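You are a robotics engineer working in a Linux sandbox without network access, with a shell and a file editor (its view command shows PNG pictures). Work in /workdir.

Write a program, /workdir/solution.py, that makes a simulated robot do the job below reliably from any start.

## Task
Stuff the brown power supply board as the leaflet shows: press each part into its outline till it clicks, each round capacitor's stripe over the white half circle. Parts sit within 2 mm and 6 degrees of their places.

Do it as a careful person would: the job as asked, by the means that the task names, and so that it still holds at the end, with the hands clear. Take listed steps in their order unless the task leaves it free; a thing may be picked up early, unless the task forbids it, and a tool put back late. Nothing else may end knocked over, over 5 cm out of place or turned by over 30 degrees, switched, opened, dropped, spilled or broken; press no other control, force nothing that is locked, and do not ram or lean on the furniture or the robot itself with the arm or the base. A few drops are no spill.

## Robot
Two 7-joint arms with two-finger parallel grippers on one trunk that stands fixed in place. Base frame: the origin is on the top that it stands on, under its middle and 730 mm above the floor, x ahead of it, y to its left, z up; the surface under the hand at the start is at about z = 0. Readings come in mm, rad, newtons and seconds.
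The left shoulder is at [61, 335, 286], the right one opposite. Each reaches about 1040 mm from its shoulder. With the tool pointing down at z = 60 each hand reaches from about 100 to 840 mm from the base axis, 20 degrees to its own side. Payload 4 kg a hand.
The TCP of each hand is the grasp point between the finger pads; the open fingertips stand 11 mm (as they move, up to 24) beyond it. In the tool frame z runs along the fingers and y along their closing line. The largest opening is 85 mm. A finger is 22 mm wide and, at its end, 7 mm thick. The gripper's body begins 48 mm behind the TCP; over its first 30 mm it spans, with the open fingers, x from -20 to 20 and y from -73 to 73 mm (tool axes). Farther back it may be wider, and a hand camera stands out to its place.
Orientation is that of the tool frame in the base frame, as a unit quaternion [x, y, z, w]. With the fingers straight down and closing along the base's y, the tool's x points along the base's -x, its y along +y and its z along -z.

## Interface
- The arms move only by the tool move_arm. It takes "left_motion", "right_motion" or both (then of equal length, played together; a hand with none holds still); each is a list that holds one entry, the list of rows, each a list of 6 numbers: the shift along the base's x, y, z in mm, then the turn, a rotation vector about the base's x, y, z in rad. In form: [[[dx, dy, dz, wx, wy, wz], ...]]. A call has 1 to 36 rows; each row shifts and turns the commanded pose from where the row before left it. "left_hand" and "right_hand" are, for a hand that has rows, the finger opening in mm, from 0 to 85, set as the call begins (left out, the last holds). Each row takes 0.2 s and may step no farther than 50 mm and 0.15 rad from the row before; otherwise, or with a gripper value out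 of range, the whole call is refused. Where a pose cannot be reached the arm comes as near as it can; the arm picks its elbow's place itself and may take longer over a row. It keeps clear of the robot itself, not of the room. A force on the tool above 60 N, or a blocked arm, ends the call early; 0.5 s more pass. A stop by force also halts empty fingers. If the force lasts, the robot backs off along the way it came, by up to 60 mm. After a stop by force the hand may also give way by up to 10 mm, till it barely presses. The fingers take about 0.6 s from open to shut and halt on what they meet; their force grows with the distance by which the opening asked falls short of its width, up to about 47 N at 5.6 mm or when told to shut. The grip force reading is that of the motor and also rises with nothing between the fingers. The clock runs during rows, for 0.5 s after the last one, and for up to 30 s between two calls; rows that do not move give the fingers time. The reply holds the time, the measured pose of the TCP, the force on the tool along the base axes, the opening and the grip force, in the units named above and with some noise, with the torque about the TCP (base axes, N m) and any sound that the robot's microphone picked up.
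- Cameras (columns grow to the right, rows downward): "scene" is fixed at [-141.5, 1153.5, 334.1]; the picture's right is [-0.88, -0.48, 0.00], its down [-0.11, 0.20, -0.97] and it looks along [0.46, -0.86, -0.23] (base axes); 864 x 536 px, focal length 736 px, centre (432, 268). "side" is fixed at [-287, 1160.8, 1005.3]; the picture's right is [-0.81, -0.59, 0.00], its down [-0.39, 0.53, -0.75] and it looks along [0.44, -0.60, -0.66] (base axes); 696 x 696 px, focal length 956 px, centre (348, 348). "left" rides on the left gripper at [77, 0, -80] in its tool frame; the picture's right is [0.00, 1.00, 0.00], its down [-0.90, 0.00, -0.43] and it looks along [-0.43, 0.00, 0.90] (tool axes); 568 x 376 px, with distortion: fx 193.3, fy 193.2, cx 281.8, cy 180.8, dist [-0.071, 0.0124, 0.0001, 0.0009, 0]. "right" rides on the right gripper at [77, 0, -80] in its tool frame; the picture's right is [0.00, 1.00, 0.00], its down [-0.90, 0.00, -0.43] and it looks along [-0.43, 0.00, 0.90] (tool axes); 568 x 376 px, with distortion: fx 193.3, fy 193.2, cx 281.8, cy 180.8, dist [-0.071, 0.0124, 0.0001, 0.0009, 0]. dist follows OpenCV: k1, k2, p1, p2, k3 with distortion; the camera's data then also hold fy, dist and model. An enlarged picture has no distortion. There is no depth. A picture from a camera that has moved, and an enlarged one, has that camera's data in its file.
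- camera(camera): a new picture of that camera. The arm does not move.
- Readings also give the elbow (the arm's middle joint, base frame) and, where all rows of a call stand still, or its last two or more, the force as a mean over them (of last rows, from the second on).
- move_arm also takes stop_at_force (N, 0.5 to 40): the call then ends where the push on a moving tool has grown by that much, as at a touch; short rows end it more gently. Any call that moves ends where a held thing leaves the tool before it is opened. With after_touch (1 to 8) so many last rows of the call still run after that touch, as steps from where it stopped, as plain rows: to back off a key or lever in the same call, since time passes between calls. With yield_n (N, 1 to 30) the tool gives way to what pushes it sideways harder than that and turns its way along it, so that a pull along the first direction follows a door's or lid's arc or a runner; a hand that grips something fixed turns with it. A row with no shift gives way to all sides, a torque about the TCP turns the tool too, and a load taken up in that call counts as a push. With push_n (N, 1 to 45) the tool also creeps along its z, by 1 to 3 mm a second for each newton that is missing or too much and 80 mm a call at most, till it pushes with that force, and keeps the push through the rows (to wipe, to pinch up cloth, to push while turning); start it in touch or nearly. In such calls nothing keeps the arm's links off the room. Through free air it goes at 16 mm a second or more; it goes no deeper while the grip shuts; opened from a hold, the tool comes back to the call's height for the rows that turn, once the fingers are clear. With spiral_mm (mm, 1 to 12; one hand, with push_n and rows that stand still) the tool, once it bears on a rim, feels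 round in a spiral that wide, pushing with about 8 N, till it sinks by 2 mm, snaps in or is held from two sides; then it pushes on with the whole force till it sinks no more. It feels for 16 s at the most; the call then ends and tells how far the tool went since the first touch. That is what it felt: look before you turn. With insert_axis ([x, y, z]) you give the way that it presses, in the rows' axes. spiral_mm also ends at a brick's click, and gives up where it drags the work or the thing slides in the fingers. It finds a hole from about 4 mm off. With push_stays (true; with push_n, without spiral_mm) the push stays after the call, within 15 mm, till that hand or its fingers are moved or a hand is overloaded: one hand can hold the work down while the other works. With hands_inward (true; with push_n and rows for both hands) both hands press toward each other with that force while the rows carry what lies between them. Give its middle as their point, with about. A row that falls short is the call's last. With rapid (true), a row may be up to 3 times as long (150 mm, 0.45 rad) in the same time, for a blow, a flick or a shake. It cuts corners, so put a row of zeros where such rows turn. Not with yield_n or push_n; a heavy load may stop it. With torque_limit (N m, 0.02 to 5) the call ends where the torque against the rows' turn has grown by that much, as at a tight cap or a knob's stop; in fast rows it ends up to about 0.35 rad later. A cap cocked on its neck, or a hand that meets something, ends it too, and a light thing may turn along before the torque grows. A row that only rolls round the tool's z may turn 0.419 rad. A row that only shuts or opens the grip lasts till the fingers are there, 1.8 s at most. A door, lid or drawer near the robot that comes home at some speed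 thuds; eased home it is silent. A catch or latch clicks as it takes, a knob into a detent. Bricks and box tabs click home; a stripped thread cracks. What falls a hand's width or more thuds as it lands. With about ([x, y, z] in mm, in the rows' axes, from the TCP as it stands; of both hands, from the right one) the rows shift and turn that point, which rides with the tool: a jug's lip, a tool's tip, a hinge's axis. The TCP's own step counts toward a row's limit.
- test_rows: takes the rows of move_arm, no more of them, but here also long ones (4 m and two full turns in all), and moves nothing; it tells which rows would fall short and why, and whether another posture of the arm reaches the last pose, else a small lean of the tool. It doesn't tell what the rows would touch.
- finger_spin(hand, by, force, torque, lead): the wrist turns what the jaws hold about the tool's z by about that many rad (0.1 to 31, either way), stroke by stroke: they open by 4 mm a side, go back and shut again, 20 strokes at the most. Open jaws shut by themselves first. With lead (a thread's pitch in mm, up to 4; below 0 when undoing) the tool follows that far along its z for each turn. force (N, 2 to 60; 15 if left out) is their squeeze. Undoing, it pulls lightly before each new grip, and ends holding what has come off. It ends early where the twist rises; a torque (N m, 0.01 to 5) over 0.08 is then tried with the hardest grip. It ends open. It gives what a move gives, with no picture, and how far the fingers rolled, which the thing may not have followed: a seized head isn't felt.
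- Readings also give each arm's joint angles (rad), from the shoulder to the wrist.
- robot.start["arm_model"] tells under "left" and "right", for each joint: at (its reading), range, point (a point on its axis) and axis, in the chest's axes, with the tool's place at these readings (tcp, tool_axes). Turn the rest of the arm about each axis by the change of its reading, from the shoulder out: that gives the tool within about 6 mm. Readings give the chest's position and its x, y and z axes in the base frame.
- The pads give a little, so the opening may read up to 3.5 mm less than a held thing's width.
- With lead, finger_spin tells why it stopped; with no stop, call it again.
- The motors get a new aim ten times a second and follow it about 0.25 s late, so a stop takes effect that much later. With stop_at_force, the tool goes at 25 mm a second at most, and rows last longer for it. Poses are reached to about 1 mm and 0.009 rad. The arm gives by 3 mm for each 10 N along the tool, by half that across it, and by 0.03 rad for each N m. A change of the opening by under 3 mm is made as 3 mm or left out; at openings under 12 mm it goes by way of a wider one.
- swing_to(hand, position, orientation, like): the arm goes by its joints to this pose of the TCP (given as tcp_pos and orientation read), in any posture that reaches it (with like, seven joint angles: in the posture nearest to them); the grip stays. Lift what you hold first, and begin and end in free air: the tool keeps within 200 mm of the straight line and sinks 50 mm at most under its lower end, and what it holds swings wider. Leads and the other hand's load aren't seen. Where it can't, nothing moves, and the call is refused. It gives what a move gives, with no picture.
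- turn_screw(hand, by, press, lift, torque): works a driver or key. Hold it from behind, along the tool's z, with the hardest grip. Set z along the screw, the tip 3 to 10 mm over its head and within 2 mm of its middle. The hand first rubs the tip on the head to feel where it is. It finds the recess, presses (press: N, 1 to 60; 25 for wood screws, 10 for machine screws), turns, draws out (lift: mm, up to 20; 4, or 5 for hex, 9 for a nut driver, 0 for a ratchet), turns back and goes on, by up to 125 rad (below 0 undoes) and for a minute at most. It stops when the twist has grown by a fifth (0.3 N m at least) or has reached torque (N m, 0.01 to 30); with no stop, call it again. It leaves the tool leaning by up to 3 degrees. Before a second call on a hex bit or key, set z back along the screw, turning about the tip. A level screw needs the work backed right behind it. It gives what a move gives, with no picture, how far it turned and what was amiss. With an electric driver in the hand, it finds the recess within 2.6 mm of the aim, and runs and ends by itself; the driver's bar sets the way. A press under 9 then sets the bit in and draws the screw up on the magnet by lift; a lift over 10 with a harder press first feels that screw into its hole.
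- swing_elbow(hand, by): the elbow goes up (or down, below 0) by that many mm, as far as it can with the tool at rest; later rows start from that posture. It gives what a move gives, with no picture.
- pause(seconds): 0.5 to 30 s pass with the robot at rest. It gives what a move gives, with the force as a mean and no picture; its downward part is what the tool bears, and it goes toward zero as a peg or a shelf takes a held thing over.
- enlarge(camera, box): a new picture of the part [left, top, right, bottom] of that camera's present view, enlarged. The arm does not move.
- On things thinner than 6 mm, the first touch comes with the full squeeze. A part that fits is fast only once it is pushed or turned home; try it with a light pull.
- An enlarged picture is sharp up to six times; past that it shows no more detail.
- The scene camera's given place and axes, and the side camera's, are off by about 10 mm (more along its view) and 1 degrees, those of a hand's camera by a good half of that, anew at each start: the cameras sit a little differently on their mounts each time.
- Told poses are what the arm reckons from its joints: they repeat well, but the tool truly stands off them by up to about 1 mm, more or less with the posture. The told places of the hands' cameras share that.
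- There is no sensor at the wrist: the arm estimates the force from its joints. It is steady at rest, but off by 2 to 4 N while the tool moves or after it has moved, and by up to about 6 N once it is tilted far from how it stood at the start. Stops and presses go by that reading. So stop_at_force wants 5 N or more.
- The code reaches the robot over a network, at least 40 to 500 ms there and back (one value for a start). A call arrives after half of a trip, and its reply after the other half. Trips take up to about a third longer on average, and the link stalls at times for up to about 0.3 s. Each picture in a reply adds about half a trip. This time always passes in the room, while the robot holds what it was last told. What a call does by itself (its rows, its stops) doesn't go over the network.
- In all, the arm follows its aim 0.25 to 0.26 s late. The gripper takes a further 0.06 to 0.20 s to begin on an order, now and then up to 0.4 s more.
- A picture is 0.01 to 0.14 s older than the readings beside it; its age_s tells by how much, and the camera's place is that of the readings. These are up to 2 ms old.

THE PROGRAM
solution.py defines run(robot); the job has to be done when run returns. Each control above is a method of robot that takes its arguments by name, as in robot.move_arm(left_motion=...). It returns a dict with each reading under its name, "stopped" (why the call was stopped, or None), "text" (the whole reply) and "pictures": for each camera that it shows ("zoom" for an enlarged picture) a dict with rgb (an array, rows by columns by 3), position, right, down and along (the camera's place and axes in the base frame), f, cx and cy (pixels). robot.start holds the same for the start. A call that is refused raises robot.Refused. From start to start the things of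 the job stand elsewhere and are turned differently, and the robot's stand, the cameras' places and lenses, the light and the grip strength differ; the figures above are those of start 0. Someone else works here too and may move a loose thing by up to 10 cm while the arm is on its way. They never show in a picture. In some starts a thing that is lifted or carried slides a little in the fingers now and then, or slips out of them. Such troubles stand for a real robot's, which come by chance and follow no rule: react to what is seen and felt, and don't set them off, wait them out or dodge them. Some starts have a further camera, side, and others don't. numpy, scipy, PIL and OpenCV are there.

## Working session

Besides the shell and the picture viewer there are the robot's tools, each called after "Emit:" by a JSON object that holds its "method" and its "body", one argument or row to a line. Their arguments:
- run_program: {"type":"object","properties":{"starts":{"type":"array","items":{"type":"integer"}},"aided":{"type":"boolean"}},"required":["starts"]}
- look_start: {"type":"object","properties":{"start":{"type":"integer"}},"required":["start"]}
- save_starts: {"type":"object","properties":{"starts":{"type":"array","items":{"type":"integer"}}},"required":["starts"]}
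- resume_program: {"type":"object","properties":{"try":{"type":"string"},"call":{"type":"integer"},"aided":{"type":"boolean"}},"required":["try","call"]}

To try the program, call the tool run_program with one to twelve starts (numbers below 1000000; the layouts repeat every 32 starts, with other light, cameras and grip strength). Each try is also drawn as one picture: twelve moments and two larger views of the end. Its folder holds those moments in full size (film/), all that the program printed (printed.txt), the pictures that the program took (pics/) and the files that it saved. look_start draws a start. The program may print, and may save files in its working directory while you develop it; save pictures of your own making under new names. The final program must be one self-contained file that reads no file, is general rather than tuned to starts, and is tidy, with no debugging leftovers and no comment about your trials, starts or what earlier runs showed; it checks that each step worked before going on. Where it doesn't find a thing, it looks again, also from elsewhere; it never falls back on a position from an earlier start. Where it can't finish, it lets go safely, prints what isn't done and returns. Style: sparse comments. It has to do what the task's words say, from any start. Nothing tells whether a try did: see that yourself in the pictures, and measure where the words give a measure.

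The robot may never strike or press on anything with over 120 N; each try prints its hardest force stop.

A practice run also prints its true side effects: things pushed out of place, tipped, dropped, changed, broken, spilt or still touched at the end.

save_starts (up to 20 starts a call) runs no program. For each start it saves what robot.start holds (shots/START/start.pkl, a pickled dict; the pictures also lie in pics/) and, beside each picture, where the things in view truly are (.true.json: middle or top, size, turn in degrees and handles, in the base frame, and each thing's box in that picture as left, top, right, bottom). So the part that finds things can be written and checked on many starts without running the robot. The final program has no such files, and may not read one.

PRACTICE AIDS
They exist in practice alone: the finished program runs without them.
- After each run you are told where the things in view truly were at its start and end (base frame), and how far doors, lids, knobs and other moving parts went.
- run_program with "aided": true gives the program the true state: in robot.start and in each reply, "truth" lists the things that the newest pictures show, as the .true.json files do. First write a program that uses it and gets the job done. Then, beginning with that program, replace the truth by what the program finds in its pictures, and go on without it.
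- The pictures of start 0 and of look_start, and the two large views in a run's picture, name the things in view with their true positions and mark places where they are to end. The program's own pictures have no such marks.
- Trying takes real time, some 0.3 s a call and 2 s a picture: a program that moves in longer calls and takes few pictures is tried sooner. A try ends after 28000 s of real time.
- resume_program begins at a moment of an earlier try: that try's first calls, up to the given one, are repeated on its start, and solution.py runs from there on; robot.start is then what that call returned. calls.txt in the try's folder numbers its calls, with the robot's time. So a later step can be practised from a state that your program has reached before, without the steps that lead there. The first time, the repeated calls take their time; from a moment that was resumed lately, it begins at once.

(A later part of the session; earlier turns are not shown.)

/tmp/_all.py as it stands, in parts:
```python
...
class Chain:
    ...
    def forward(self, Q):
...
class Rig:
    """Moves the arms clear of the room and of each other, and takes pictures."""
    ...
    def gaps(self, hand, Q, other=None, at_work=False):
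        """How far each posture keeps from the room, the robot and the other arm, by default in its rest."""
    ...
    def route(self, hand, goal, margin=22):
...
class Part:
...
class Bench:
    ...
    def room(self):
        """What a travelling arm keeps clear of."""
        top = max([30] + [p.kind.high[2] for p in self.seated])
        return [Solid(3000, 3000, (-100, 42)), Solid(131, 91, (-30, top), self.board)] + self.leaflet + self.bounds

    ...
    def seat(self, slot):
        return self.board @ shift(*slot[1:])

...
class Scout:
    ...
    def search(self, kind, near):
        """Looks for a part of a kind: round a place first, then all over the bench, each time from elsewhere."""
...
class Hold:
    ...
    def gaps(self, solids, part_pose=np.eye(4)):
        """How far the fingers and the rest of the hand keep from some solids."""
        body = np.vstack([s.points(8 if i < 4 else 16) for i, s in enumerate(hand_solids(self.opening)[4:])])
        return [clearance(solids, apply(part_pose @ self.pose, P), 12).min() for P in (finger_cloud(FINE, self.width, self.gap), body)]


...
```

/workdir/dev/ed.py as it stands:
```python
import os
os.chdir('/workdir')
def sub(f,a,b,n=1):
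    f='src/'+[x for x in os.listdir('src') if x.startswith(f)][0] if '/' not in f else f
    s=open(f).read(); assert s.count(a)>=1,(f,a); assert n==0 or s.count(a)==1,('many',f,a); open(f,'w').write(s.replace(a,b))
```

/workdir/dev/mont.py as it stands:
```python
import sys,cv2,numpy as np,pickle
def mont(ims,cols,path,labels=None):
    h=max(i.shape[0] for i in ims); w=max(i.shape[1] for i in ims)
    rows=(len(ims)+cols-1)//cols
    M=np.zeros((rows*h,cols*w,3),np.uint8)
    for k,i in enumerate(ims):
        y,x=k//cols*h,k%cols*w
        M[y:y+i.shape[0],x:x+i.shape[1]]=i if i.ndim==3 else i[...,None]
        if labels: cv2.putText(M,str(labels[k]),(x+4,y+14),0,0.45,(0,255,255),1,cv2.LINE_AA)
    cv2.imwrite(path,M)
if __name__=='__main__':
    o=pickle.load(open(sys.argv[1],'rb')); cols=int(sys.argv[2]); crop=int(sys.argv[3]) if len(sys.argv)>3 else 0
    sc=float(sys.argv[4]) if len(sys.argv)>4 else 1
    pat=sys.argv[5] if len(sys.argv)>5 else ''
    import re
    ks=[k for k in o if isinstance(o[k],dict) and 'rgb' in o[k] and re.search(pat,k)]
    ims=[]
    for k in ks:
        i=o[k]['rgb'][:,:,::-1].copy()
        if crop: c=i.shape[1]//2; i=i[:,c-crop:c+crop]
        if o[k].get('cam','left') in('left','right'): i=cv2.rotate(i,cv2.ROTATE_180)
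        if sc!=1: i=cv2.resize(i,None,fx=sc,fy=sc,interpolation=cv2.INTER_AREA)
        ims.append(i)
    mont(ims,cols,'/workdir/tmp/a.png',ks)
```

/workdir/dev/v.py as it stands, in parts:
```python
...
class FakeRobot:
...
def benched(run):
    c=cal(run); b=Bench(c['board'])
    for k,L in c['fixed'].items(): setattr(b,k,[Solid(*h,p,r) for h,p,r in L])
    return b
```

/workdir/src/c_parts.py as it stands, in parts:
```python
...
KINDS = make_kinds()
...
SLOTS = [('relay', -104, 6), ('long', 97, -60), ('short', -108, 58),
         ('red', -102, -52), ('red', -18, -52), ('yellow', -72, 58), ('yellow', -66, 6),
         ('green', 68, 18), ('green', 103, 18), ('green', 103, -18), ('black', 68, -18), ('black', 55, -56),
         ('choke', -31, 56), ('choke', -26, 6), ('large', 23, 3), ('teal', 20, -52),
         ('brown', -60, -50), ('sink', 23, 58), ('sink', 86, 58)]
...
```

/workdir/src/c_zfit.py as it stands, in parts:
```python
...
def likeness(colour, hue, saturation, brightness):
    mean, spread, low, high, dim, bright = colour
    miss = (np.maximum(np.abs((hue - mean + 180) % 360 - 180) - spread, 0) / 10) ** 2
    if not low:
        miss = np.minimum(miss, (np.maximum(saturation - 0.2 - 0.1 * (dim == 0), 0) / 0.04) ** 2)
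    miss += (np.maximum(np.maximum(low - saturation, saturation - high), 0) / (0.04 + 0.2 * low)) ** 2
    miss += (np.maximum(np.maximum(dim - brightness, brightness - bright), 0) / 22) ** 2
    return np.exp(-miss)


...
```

```bash
cd /workdir && python3 - <<'E'
exec(open('/workdir/dev/ed.py').read())
sub('c_zfit',"saturation - 0.2 - 0.1 * (dim == 0), 0)","saturation - 0.25, 0)")
E
for s in 0 1 2 3 6 7; do echo "start $s"; grep -h "TROUBLE" runs/022_start$s/log.txt | cut -d' ' -f2- | cut -c1-90 | awk '{t=$1; $1=""; c[$0]=c[$0]" "t} END{for(k in c) print "  ",k,":",c[k]}'; grep -h "left the tool" runs/022_start$s/trace.txt | cut -d' ' -f1-4,12-16 | cut -c1-80; done
```

```text
start 0
    the left arm was stopped: stopped (left hand): the held thing left the tool; the comm :  2971
    a part did not click home :  3277
    the right arm was stopped: stopped (right hand): the held thing left the tool; the co :  2909
    a grip missed :  1080
1310 2908.6 swing_to right {} [397.2, 18.6, 108.5] [-0.7,
1341 2970.8 swing_to left {} [274.0, 62.0, 162.7] [0.0,
start 1
    a part does not lie as it did :  3476
    a part slipped out :  3510
    the right arm was stopped: stopped (right hand): the held thing left the tool; the co :  1220 3039
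555 1220.5 swing_to right {} [362.2, 93.0, 210.6] [0.4,
1355 3039.1 swing_to right {} [308.8, 193.7, 136.6] [0.7,
1568 3504.9 move_arm left   93.53  0.
start 2
start 3
    a part did not click home :  2534
start 6
    a part slipped out :  1673 1892 2983
    the left arm was stopped: stopped (left hand): the held thing left the tool; the comm :  1131
    the right arm was stopped: stopped (right hand): the held thing left the tool; the co :  3372
611 1131.0 swing_to left {} [228.6, 59.1, 141.0] [-0.2,
894 1664.2 move_arm left   70.29  0.
1035 1882.0 move_arm left   67.59  0.
1644 2981.8 move_arm left 67.7  0.  
1845 3371.8 swing_to right {} [335.3, -3.2, 186.2] [0.7,
start 7
    the left hand does not get near: None :  3220 3256 3327 3408
    the left arm was stopped: stopped (left hand): the held thing left the tool; the comm :  2664 3105
    a part slipped out :  2039
    the taking hand did not get hold :  3006
    the right hand does not get near: None :  3144 3189 3296 3372 3444 3486
    the fingers met something :  3530 3580
    a grip missed :  628
    the right arm was stopped: stopped (right hand): the held thing left the tool; the com :  896
484 896.1 swing_to right {} [324.3, 29.6, 193.6] [2.6,
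1036 2034.8 move_arm left   79.04  0.
1330 2663.7 swing_to left {} [385.0, 273.6, 155.6] [1.7,
1545 3105.0 swing_to left {} [370.3, 138.7, 209.9] [0.1,
```

```bash
cd /workdir && for s in 0 1 6 7; do echo "start $s"; grep -h -A4 "left the tool\|slipped out" runs/022_start$s/log.txt | grep "^TROUBLE\|^inspect\|^==" | cut -c1-200 | sed 's/was stopped: stopped.*//'; done; grep -h "^load" runs/022_start*/log.txt | awk '{print}' | python3 -c "
import sys,re
for l in sys.stdin:
    v=re.search(r'\[(.*?)\]',l).group(1).split()
    if float(v[0])>1 or float(v[1])>4: print(l.strip())
"
```

```text
start 0
TROUBLE 2909 the right arm 
inspect clue 1 brown 1.38 391.1 103.9 11.0 ['brown'] [391.1  103.93  11.  ] brown score 1.02 lead 0.33 3 [380.38  92.21  12.58] [-0.3  -0.96 -0.  ] 2936
== ('brown', -60, -50) 2936 brown [380.38  92.21  12.58] left give cost 1.8 w 24.9 gap 2.5 [ 1.   -0.04  0.  ] down [ 0.02  0.26 -0.97]
TROUBLE 2971 the left arm 
inspect clue 1 brown 2.14 200.8 212.4 11.0 ['brown'] [200.76 212.4   11.  ] brown score 1.09 lead 0.20 3 [196.53 224.99  12.57] [ 0.95  0.3  -0.01] 3039
== ('brown', -60, -50) 3039 brown [196.53 224.99  12.57] right give cost 2.2 w 25.1 gap 2.5 [ 0.05 -1.   -0.  ] down [ 0.25  0.08 -0.97]
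start 1
TROUBLE 1220 the right arm 
== ('red', -102, -52) 1220 red [429.07 265.77   5.9 ] right move cost 6.8 w 19.3 gap 4.5 [0. 0. 1.] down [ 0.26 -0.04 -0.97]
TROUBLE 3039 the right arm 
inspect clue 1 teal 3.11 371.9 19.6 11.0 ['teal'] [371.91  19.61  11.  ] teal score 0.91 lead 0.21 3 [371.6   22.92  10.56] [-1.    0.01 -0.  ] 3068
== ('teal', 20, -52) 3068 teal [371.6   22.92  10.56] left give cost 3.4 w 20.0 gap 4.5 [0. 1. 0.] down [ 0.   -0.01 -1.  ]
TROUBLE 3510 a part slipped out
inspect clue 1 any 1.58 322.5 155.8 11.0 ['sink', 'short', 'black', 'long'] [322.52 155.81  11.  ] sink score 0.99 lead 0.12 3 [332.14 153.39   7.83] [-0.    1.   -0.01] 3549
== ('sink', 86, 58) 3549 sink [332.14 153.39   7.83] right move cost 4.1 w 40.0 gap 4.5 [1. 0. 0.] down [ 0.  0. -1.]
start 6
TROUBLE 1131 the left arm 
inspect clue 1 cream 2.23 99.1 136.5 11.0 ['long', 'short', 'large'] [ 99.13 136.5   11.  ] long score 0.98 lead 0.25 3 [ 96.83 138.47   5.05] [-0.    1.    0.01] 1168
inspect clue 2 dark 1.25 59.1 -4.2 11.0 ['black', 'choke', 'teal', 'large'] [59.14 -4.2  11.  ] large score 0.31 lead 0.00 3 [47.56 12.44 19.29] [-0.15  0.66 -0.74] 1208
inspect clue 3 yellow 0.50 243.4 131.5 41.3 ['yellow', 'large'] [243.41 131.48  41.3 ] yellow score -0.06 lead -0.06 2 [244.54 130.14  28.3 ] [ 0.13  0.27 -0.96] 1232
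== ('long', 97, -60) 1232 long [ 96.83 138.47   5.05] right give cost 1.9 w 30.0 gap 4.5 [1. 0. 0.] down [-0.01 -0.   -1.  ]
TROUBLE 1673 a part slipped out
inspect clue 1 cream 1.08 409.5 153.1 11.0 ['long', 'short', 'yellow', 'large'] [409.5  153.09  11.  ] large score 0.08 lead 0.01 2 [428.25 168.69  27.  ] [ 0.17 -0.42 -0.89] 1700
inspect clue 2 yellow 0.60 241.6 188.5 41.3 ['yellow', 'large'] [241.64 188.51  41.3 ] yellow score -0.03 lead -0.03 2 [246.99 189.65  35.47] [ 0.    1.   -0.07] 1716
inspect clue 3 yellow 0.52 244.5 253.7 41.3 ['yellow', 'large'] [244.49 253.71  41.3 ] yellow score -0.14 lead -0.14 2 [247.4  259.53  31.18] [0.   0.77 0.64] 1736
inspect clue 4 yellow 0.50 305.8 322.8 41.3 ['yellow', 'large'] [305.83 322.84  41.3 ] yellow score -0.09 lead -0.09 2 [306.76 324.64  34.65] [-0.    1.    0.06] 1756
TROUBLE 1892 a part slipped out
inspect clue 1 yellow 0.58 376.4 91.6 41.3 ['yellow', 'large'] [376.38  91.59  41.3 ] yellow score 0.07 lead 0.05 2 [373.09  92.74  39.73] [ 0.03 -0.26 -0.97] 1910
inspect clue 2 yellow 0.46 396.3 96.5 41.3 ['yellow', 'large'] [396.33  96.51  41.3 ] yellow score -0.08 lead -0.08 2 [383.53  95.69  19.86] [ 0.14  0.91 -0.4 ] 1921
inspect clue 1 yellow 2.46 385.6 437.0 24.0 ['yellow', 'large'] [385.6 437.   24. ] yellow score 0.92 lead 0.08 3 [383.31 438.3   27.11] [-0.02  0.11  0.99] 1988
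== ('yellow', -66, 6) 1988 yellow [383.31 438.3   27.11] left seat cost 0.6 w 12.0 gap 4.5 [ 0. -1.  0.] down [ 0.11 -0.02 -0.99]
TROUBLE 2983 a part slipped out
inspect clue 1 yellow 2.39 390.4 33.4 11.0 ['yellow', 'large'] [390.44  33.41  11.  ] large score 1.13 lead 0.26 3 [385.55  33.78  15.06] [ 0.   -1.   -0.07] 3005
== ('large', 23, 3) 3005 large [385.55  33.78  15.06] right give cost 1.0 w 35.4 gap 4.5 [-1.  0. -0.] down [-0.   -0.07 -1.  ]
TROUBLE 3372 the right arm 
== ('sink', 23, 58) 3372 sink [188.08 535.45   7.51] left give cost 1.6 w 40.0 gap 4.5 [-1. -0.  0.] down [-0.26 -0.04 -0.97]
start 7
TROUBLE 896 the right arm 
inspect clue 1 cream 1.86 343.4 -0.5 24.0 ['long', 'short'] [343.42  -0.48  24.  ] long score 0.83 lead 0.30 3 [342.87  -0.5   19.1 ] [-0.   -0.01 -1.  ] 919
== ('long', 97, -60) 919 long [342.87  -0.5   19.1 ] left give cost 1.8 w 10.0 gap 4.5 [-0. -1.  0.] down [ 0.   -0.01 -1.  ]
TROUBLE 2039 a part slipped out
== ('black', 68, -18) 2039 black [197.74 237.62   6.39] right give cost 2.4 w 12.5 gap 4.5 [-0.11 -0.99  0.  ] down [-0.  0. -1.]
TROUBLE 2664 the left arm 
inspect clue 1 yellow 1.59 389.5 235.5 11.0 ['yellow', 'large'] [389.48 235.55  11.  ] large score 0.93 lead 0.18 3 [394.66 246.51  19.16] [-0. -0.  1.] 2694
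== ('large', 23, 3) 2694 large [394.66 246.51  19.16] left seat cost 0.6 w 29.0 gap 4.5 [0. 1. 0.] down [-0.    0.01 -1.  ]
TROUBLE 3105 the left arm 
== ('sink', 23, 58) 3105 sink [380.12 159.62   7.51] right give cost 1.3 w 40.0 gap 4.5 [1. 0. 0.] down [ 0.  0. -1.]
inspect revisit ['sink'] [380.12 159.62   7.51] sink score 1.02 lead 0.06 4 [380.72 156.59   7.51] [-0.    1.   -0.01] 3144
TROUBLE 3144 the right hand does not get near: None
load right score 0.54 [2.1 1.2] [2.09 0.01 0.06] #380 err [-0.2  0.6  2.9]
load right score 0.60 [1.2 1.3] [1.21 0.06 0.03] #1204 err [-0.5 -0.1  4. ]
load left score 0.89 [1.2 0.7] [1.17 0.08 0.06] #1443
load left score 0.07 [1.2 0.3] [1.23 0.05 0.02] #1266 err [ 0.2 -0.8  2.2]
```

```bash
cd /workdir && grep -oh "heard: [a-z ,]*" runs/022_start*/trace.txt | sort | uniq -c; grep -h "^noway\|^refused\|^stand\|^follow" runs/022_start*/log.txt | cut -c1-330 | head -40; grep -c "^noway" runs/022_start*/log.txt
```

```text
    111 heard: snap
      9 heard: thud
noway left [-1.037, 1.009, 0.002, 1.311, 0.227, 1.646, 1.267] [2.646, 0.623, 0.002, 2.272, 0.521, 0.996, -0.4] [-0.208, 0.098, 0.019, 2.004, -0.002, 1.037, -0.003] [False, False]
stand the left arm finds no free way
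noway right [-0.192, 0.099, 0.033, 2.0, -0.002, 1.042, 0.003] [1.332, 1.185, -0.002, 0.814, -0.543, 0.453, -2.811] [-0.712, 0.099, 0.04, 1.998, -0.003, 1.044, 0.005] [False, False]
stand the right arm finds no free way
refused left [ 0.47  0.64  0.61  2.21 -0.05  1.12 -2.65] [ 0.08  0.59  0.    2.11 -1.24  1.36  2.75] it found no way there; nothing moved
refused left [ 0.47  0.64  0.61  2.21 -0.05  1.12 -2.65] [ 0.27  0.61  0.31  2.16 -0.64  1.24  0.05] it found no way there; nothing moved
refused left [ 0.25  0.61  0.28  2.16 -0.64  1.23  0.04] [ 0.08  0.59  0.    2.11 -1.24  1.36  2.75] it found no way there; nothing moved
noway left [-0.072, 0.937, -0.01, 1.778, -0.997, 1.686, -0.272] [1.688, 1.078, 0.001, 1.371, 0.933, 1.913, 0.894] [0.874, 0.389, -0.012, 1.738, 0.007, 1.014, -0.37] [False, True]
stand the left arm finds no free way
noway left [0.066, 0.918, -0.033, 1.478, -0.766, 1.775, 0.78] [1.687, 1.078, 0.001, 1.371, 0.933, 1.913, 0.894] [0.874, 0.389, -0.012, 1.738, 0.007, 1.014, -0.37] [False, True]
stand the left arm finds no free way
noway left [0.066, 0.918, -0.033, 1.478, -0.766, 1.775, 0.78] [1.697, 1.217, 0.001, 1.316, 0.92, 1.888, -2.966] [0.874, 0.389, -0.012, 1.738, 0.007, 1.014, -0.37] [False, True]
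stand the left arm finds no free way
noway left [-0.246, 0.892, -0.005, 2.227, -1.23, 1.485, -0.522] [1.687, 1.078, 0.001, 1.371, 0.933, 1.913, 0.894] [0.874, 0.389, -0.012, 1.738, 0.007, 1.014, -0.37] [False, True]
stand the left arm finds no free way
noway left [-0.246, 0.892, -0.005, 2.227, -1.23, 1.485, -0.522] [1.697, 1.217, 0.001, 1.316, 0.919, 1.888, -2.966] [0.874, 0.389, -0.012, 1.738, 0.007, 1.014, -0.37] [False, True]
stand the left arm finds no free way
noway left [-0.668, 0.098, 0.087, 2.002, -0.007, 1.04, 0.007] [1.688, 1.073, 0.001, 1.377, 0.932, 1.913, 0.893] [0.906, 0.387, 0.035, 1.737, -0.019, 1.018, -1.915] [False, True]
stand the left arm finds no free way
noway right [0.981, 1.192, -0.813, 1.063, 0.946, 0.415, 2.567] [-0.225, 0.1, -0.0, 2.0, -0.0, 1.04, -0.0] [0.328, 0.377, -0.017, 2.135, -0.166, 0.461, 0.546] [False, False]
stand the right arm finds no free way
noway right [0.981, 1.192, -0.813, 1.063, 0.946, 0.415, 2.567] [-0.225, 0.1, -0.0, 2.0, -0.0, 1.04, -0.0] [0.328, 0.377, -0.017, 2.135, -0.166, 0.461, 0.546] [False, False]
stand the right arm finds no free way
noway right [0.981, 1.192, -0.813, 1.063, 0.946, 0.415, 2.567] [-0.225, 0.1, -0.0, 2.0, -0.0, 1.04, -0.0] [0.328, 0.377, -0.017, 2.135, -0.166, 0.461, 0.546] [False, False]
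stand the right arm finds no free way
noway right [0.981, 1.192, -0.813, 1.063, 0.946, 0.415, 2.567] [-0.225, 0.1, -0.0, 2.0, -0.0, 1.04, -0.0] [0.328, 0.377, -0.017, 2.135, -0.166, 0.461, 0.546] [False, False]
stand the right arm finds no free way
noway right [0.981, 1.192, -0.813, 1.063, 0.946, 0.415, 2.567] [-0.225, 0.1, -0.0, 2.0, -0.0, 1.04, -0.0] [0.328, 0.377, -0.017, 2.135, -0.166, 0.461, 0.546] [False, False]
stand the right arm finds no free way
noway right [0.981, 1.192, -0.813, 1.063, 0.946, 0.415, 2.567] [-0.225, 0.1, -0.0, 2.0, -0.0, 1.04, -0.0] [0.328, 0.377, -0.017, 2.135, -0.166, 0.461, 0.546] [False, False]
stand the right arm finds no free way
noway right [0.981, 1.192, -0.813, 1.063, 0.946, 0.415, 2.567] [-0.225, 0.1, -0.0, 2.0, -0.0, 1.04, -0.0] [0.328, 0.377, -0.017, 2.135, -0.166, 0.461, 0.546] [False, False]
stand the right arm finds no free way
noway right [0.981, 1.192, -0.813, 1.063, 0.946, 0.415, 2.567] [-0.225, 0.1, -0.0, 2.0, -0.0, 1.04, -0.0] [0.328, 0.377, -0.017, 2.135, -0.166, 0.461, 0.546] [False, False]
stand the right arm finds no free way
noway right [0.981, 1.192, -0.813, 1.063, 0.946, 0.415, 2.567] [-0.225, 0.1, -0.0, 2.0, -0.0, 1.04, -0.0] [0.328, 0.377, -0.017, 2.135, -0.166, 0.461, 0.546] [False, False]
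stand the right arm finds no free way
noway right [0.981, 1.192, -0.813, 1.063, 0.946, 0.415, 2.567] [-0.225, 0.1, -0.0, 2.0, -0.0, 1.04, -0.0] [0.328, 0.377, -0.017, 2.135, -0.166, 0.461, 0.546] [False, False]
stand the right arm finds no free way
noway right [0.981, 1.192, -0.813, 1.063, 0.946, 0.415, 2.567] [-0.225, 0.1, -0.0, 2.0, -0.0, 1.04, -0.0] [0.328, 0.377, -0.017, 2.135, -0.166, 0.461, 0.546] [False, False]
runs/022_start0/log.txt:1
runs/022_start1/log.txt:7
runs/022_start2/log.txt:19
runs/022_start3/log.txt:1
runs/022_start6/log.txt:0
runs/022_start7/log.txt:5
```

```bash
cd /workdir && grep -n -B8 -m1 "^noway right \[0.981" runs/022_start2/log.txt | cut -c1-200; grep -n "^noway" runs/022_start2/log.txt | tail -2 | cut -c1-100; cat > tmp/y.py <<'E'
exec(open('/workdir/dev/v.py').read())
run='022_start2'; b=benched(run); rig=Rig(FakeRobot(2))
q=np.array([0.981, 1.192, -0.813, 1.063, 0.946, 0.415, 2.567]); l=np.array([0.328, 0.377, -0.017, 2.135, -0.166, 0.461, 0.546])
rig.state=dict(rig.state); rig.state['right_joint angles']=q; rig.state['left_joint angles']=l
b.seated=[Part(KINDS[s[0]],b.seat(s)) for s in SLOTS[:11]]; rig.room=b.room()
print(b.board[:3,3],rig.chain['right'].forward(q)[0][0],rig.chain['left'].forward(l)[0][0][:3,3])
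print(rig.gaps('right',q,l),rig.gaps('right',q),rig.gaps('left',l,q),rig.gaps('left',l))
print(rig.gaps('right',np.linspace(q,rig.rest['right'],20),l).round())
t=time.time(); print(rig.route('right',rig.rest['right']),time.time()-t)
print(rig.route('left',rig.rest['left']))
E
export OMP_NUM_THREADS=1 OPENBLAS_NUM_THREADS=1; python3 tmp/y.py
```

```text
1-adjust [117] rms 0.11582906996652156 [-3.88 -5.25 14.62  0.79  0.5   0.41 -0.    0.   -0.    0.    0.    0.   10.45  3.67  0.02 -0.    0.   -0.08] [0.   0.   0.01 0.   0.   0.  ]
2-adjust [117, 113, 118] rms 0.11068302750754253 [-9.26 -2.13 14.82  0.7   0.62  0.55  0.    0.   -0.    0.   -0.   -0.   -5.99  1.03  0.01 -0.12 -0.05 -0.13] [0.1  0.11 0.22 0.02 0.01 0.03]
3-adjust [117, 113, 118, 79] rms 0.10394306180998902 [-9.62 -2.1  14.75  0.77  0.76  0.24 -1.48 -5.13  5.46 -0.31 -0.05  0.57 -0.   -0.    0.01 -0.02 -0.01  0.35] [0.09 0.11 0.23 0.01 0.01 0.03]
4-adjust [117, 113, 118, 79, 46, 35] rms 0.09843425398334629 [-9.27 -2.18 14.98  0.71  0.63  0.55 -1.72 -4.41  5.72 -0.26  0.08  0.87 -0.08 -0.12 -0.17 -0.02  0.01 -0.34] [0.21 0.16 0.28 0.03 0.02 0.0
5-pad [378.25  34.25   0.  ] 136.5 268.5 0.11265798671863478
6-pad [-224.    33.5    0. ] 137.99999999999994 267.0 0.11265798671863478
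7-leaflet [ 93.96 195.23  -0.24] 0.53833467
8-inspect clue 1 blue 3.38 195.4 538.6 11.0 ['relay'] [195.41 538.62  11.  ] relay score 1.17 lead 0.15 3 [193.95 539.48   7.94] [-0.  1. -0.] 135
9:noway right [0.981, 1.192, -0.813, 1.063, 0.946, 0.415, 2.567] [-0.225, 0.1, -0.0, 2.0, -0.0, 1.04, -0.0] [0.328, 0.377, -0.017, 2.135, -0.166, 0.461, 0.546] [False, False]
373:noway left [-0.714, 0.099, 0.037, 2.0, -0.002, 1.042, -0.002] [1.693, 1.091, 0.001, 1.345, 0.928
379:noway left [-0.719, 0.099, 0.035, 2.002, -0.005, 1.038, 0.009] [1.691, 1.091, 0.001, 1.346, 0.93
[321.38 209.58  30.13] [[ -0.33  -0.94  -0.06 210.11]
 [ -0.69   0.2    0.69 492.18]
 [ -0.64   0.27  -0.72 109.44]
 [  0.     0.     0.     1.  ]] [421.89 173.59 119.37]
[38.26] [38.74] [30.26] [30.26]
[ 38.  15. -10. -40. -67. -83. -70. -56. -34. -10.  17.  20.  47.  64.  64.  64.  37.  27.  31.  36.]
None 0.29384398460388184
[array([-0.75,  0.1 ,  0.  ,  2.  ,  0.  ,  1.04,  0.  ])]
```

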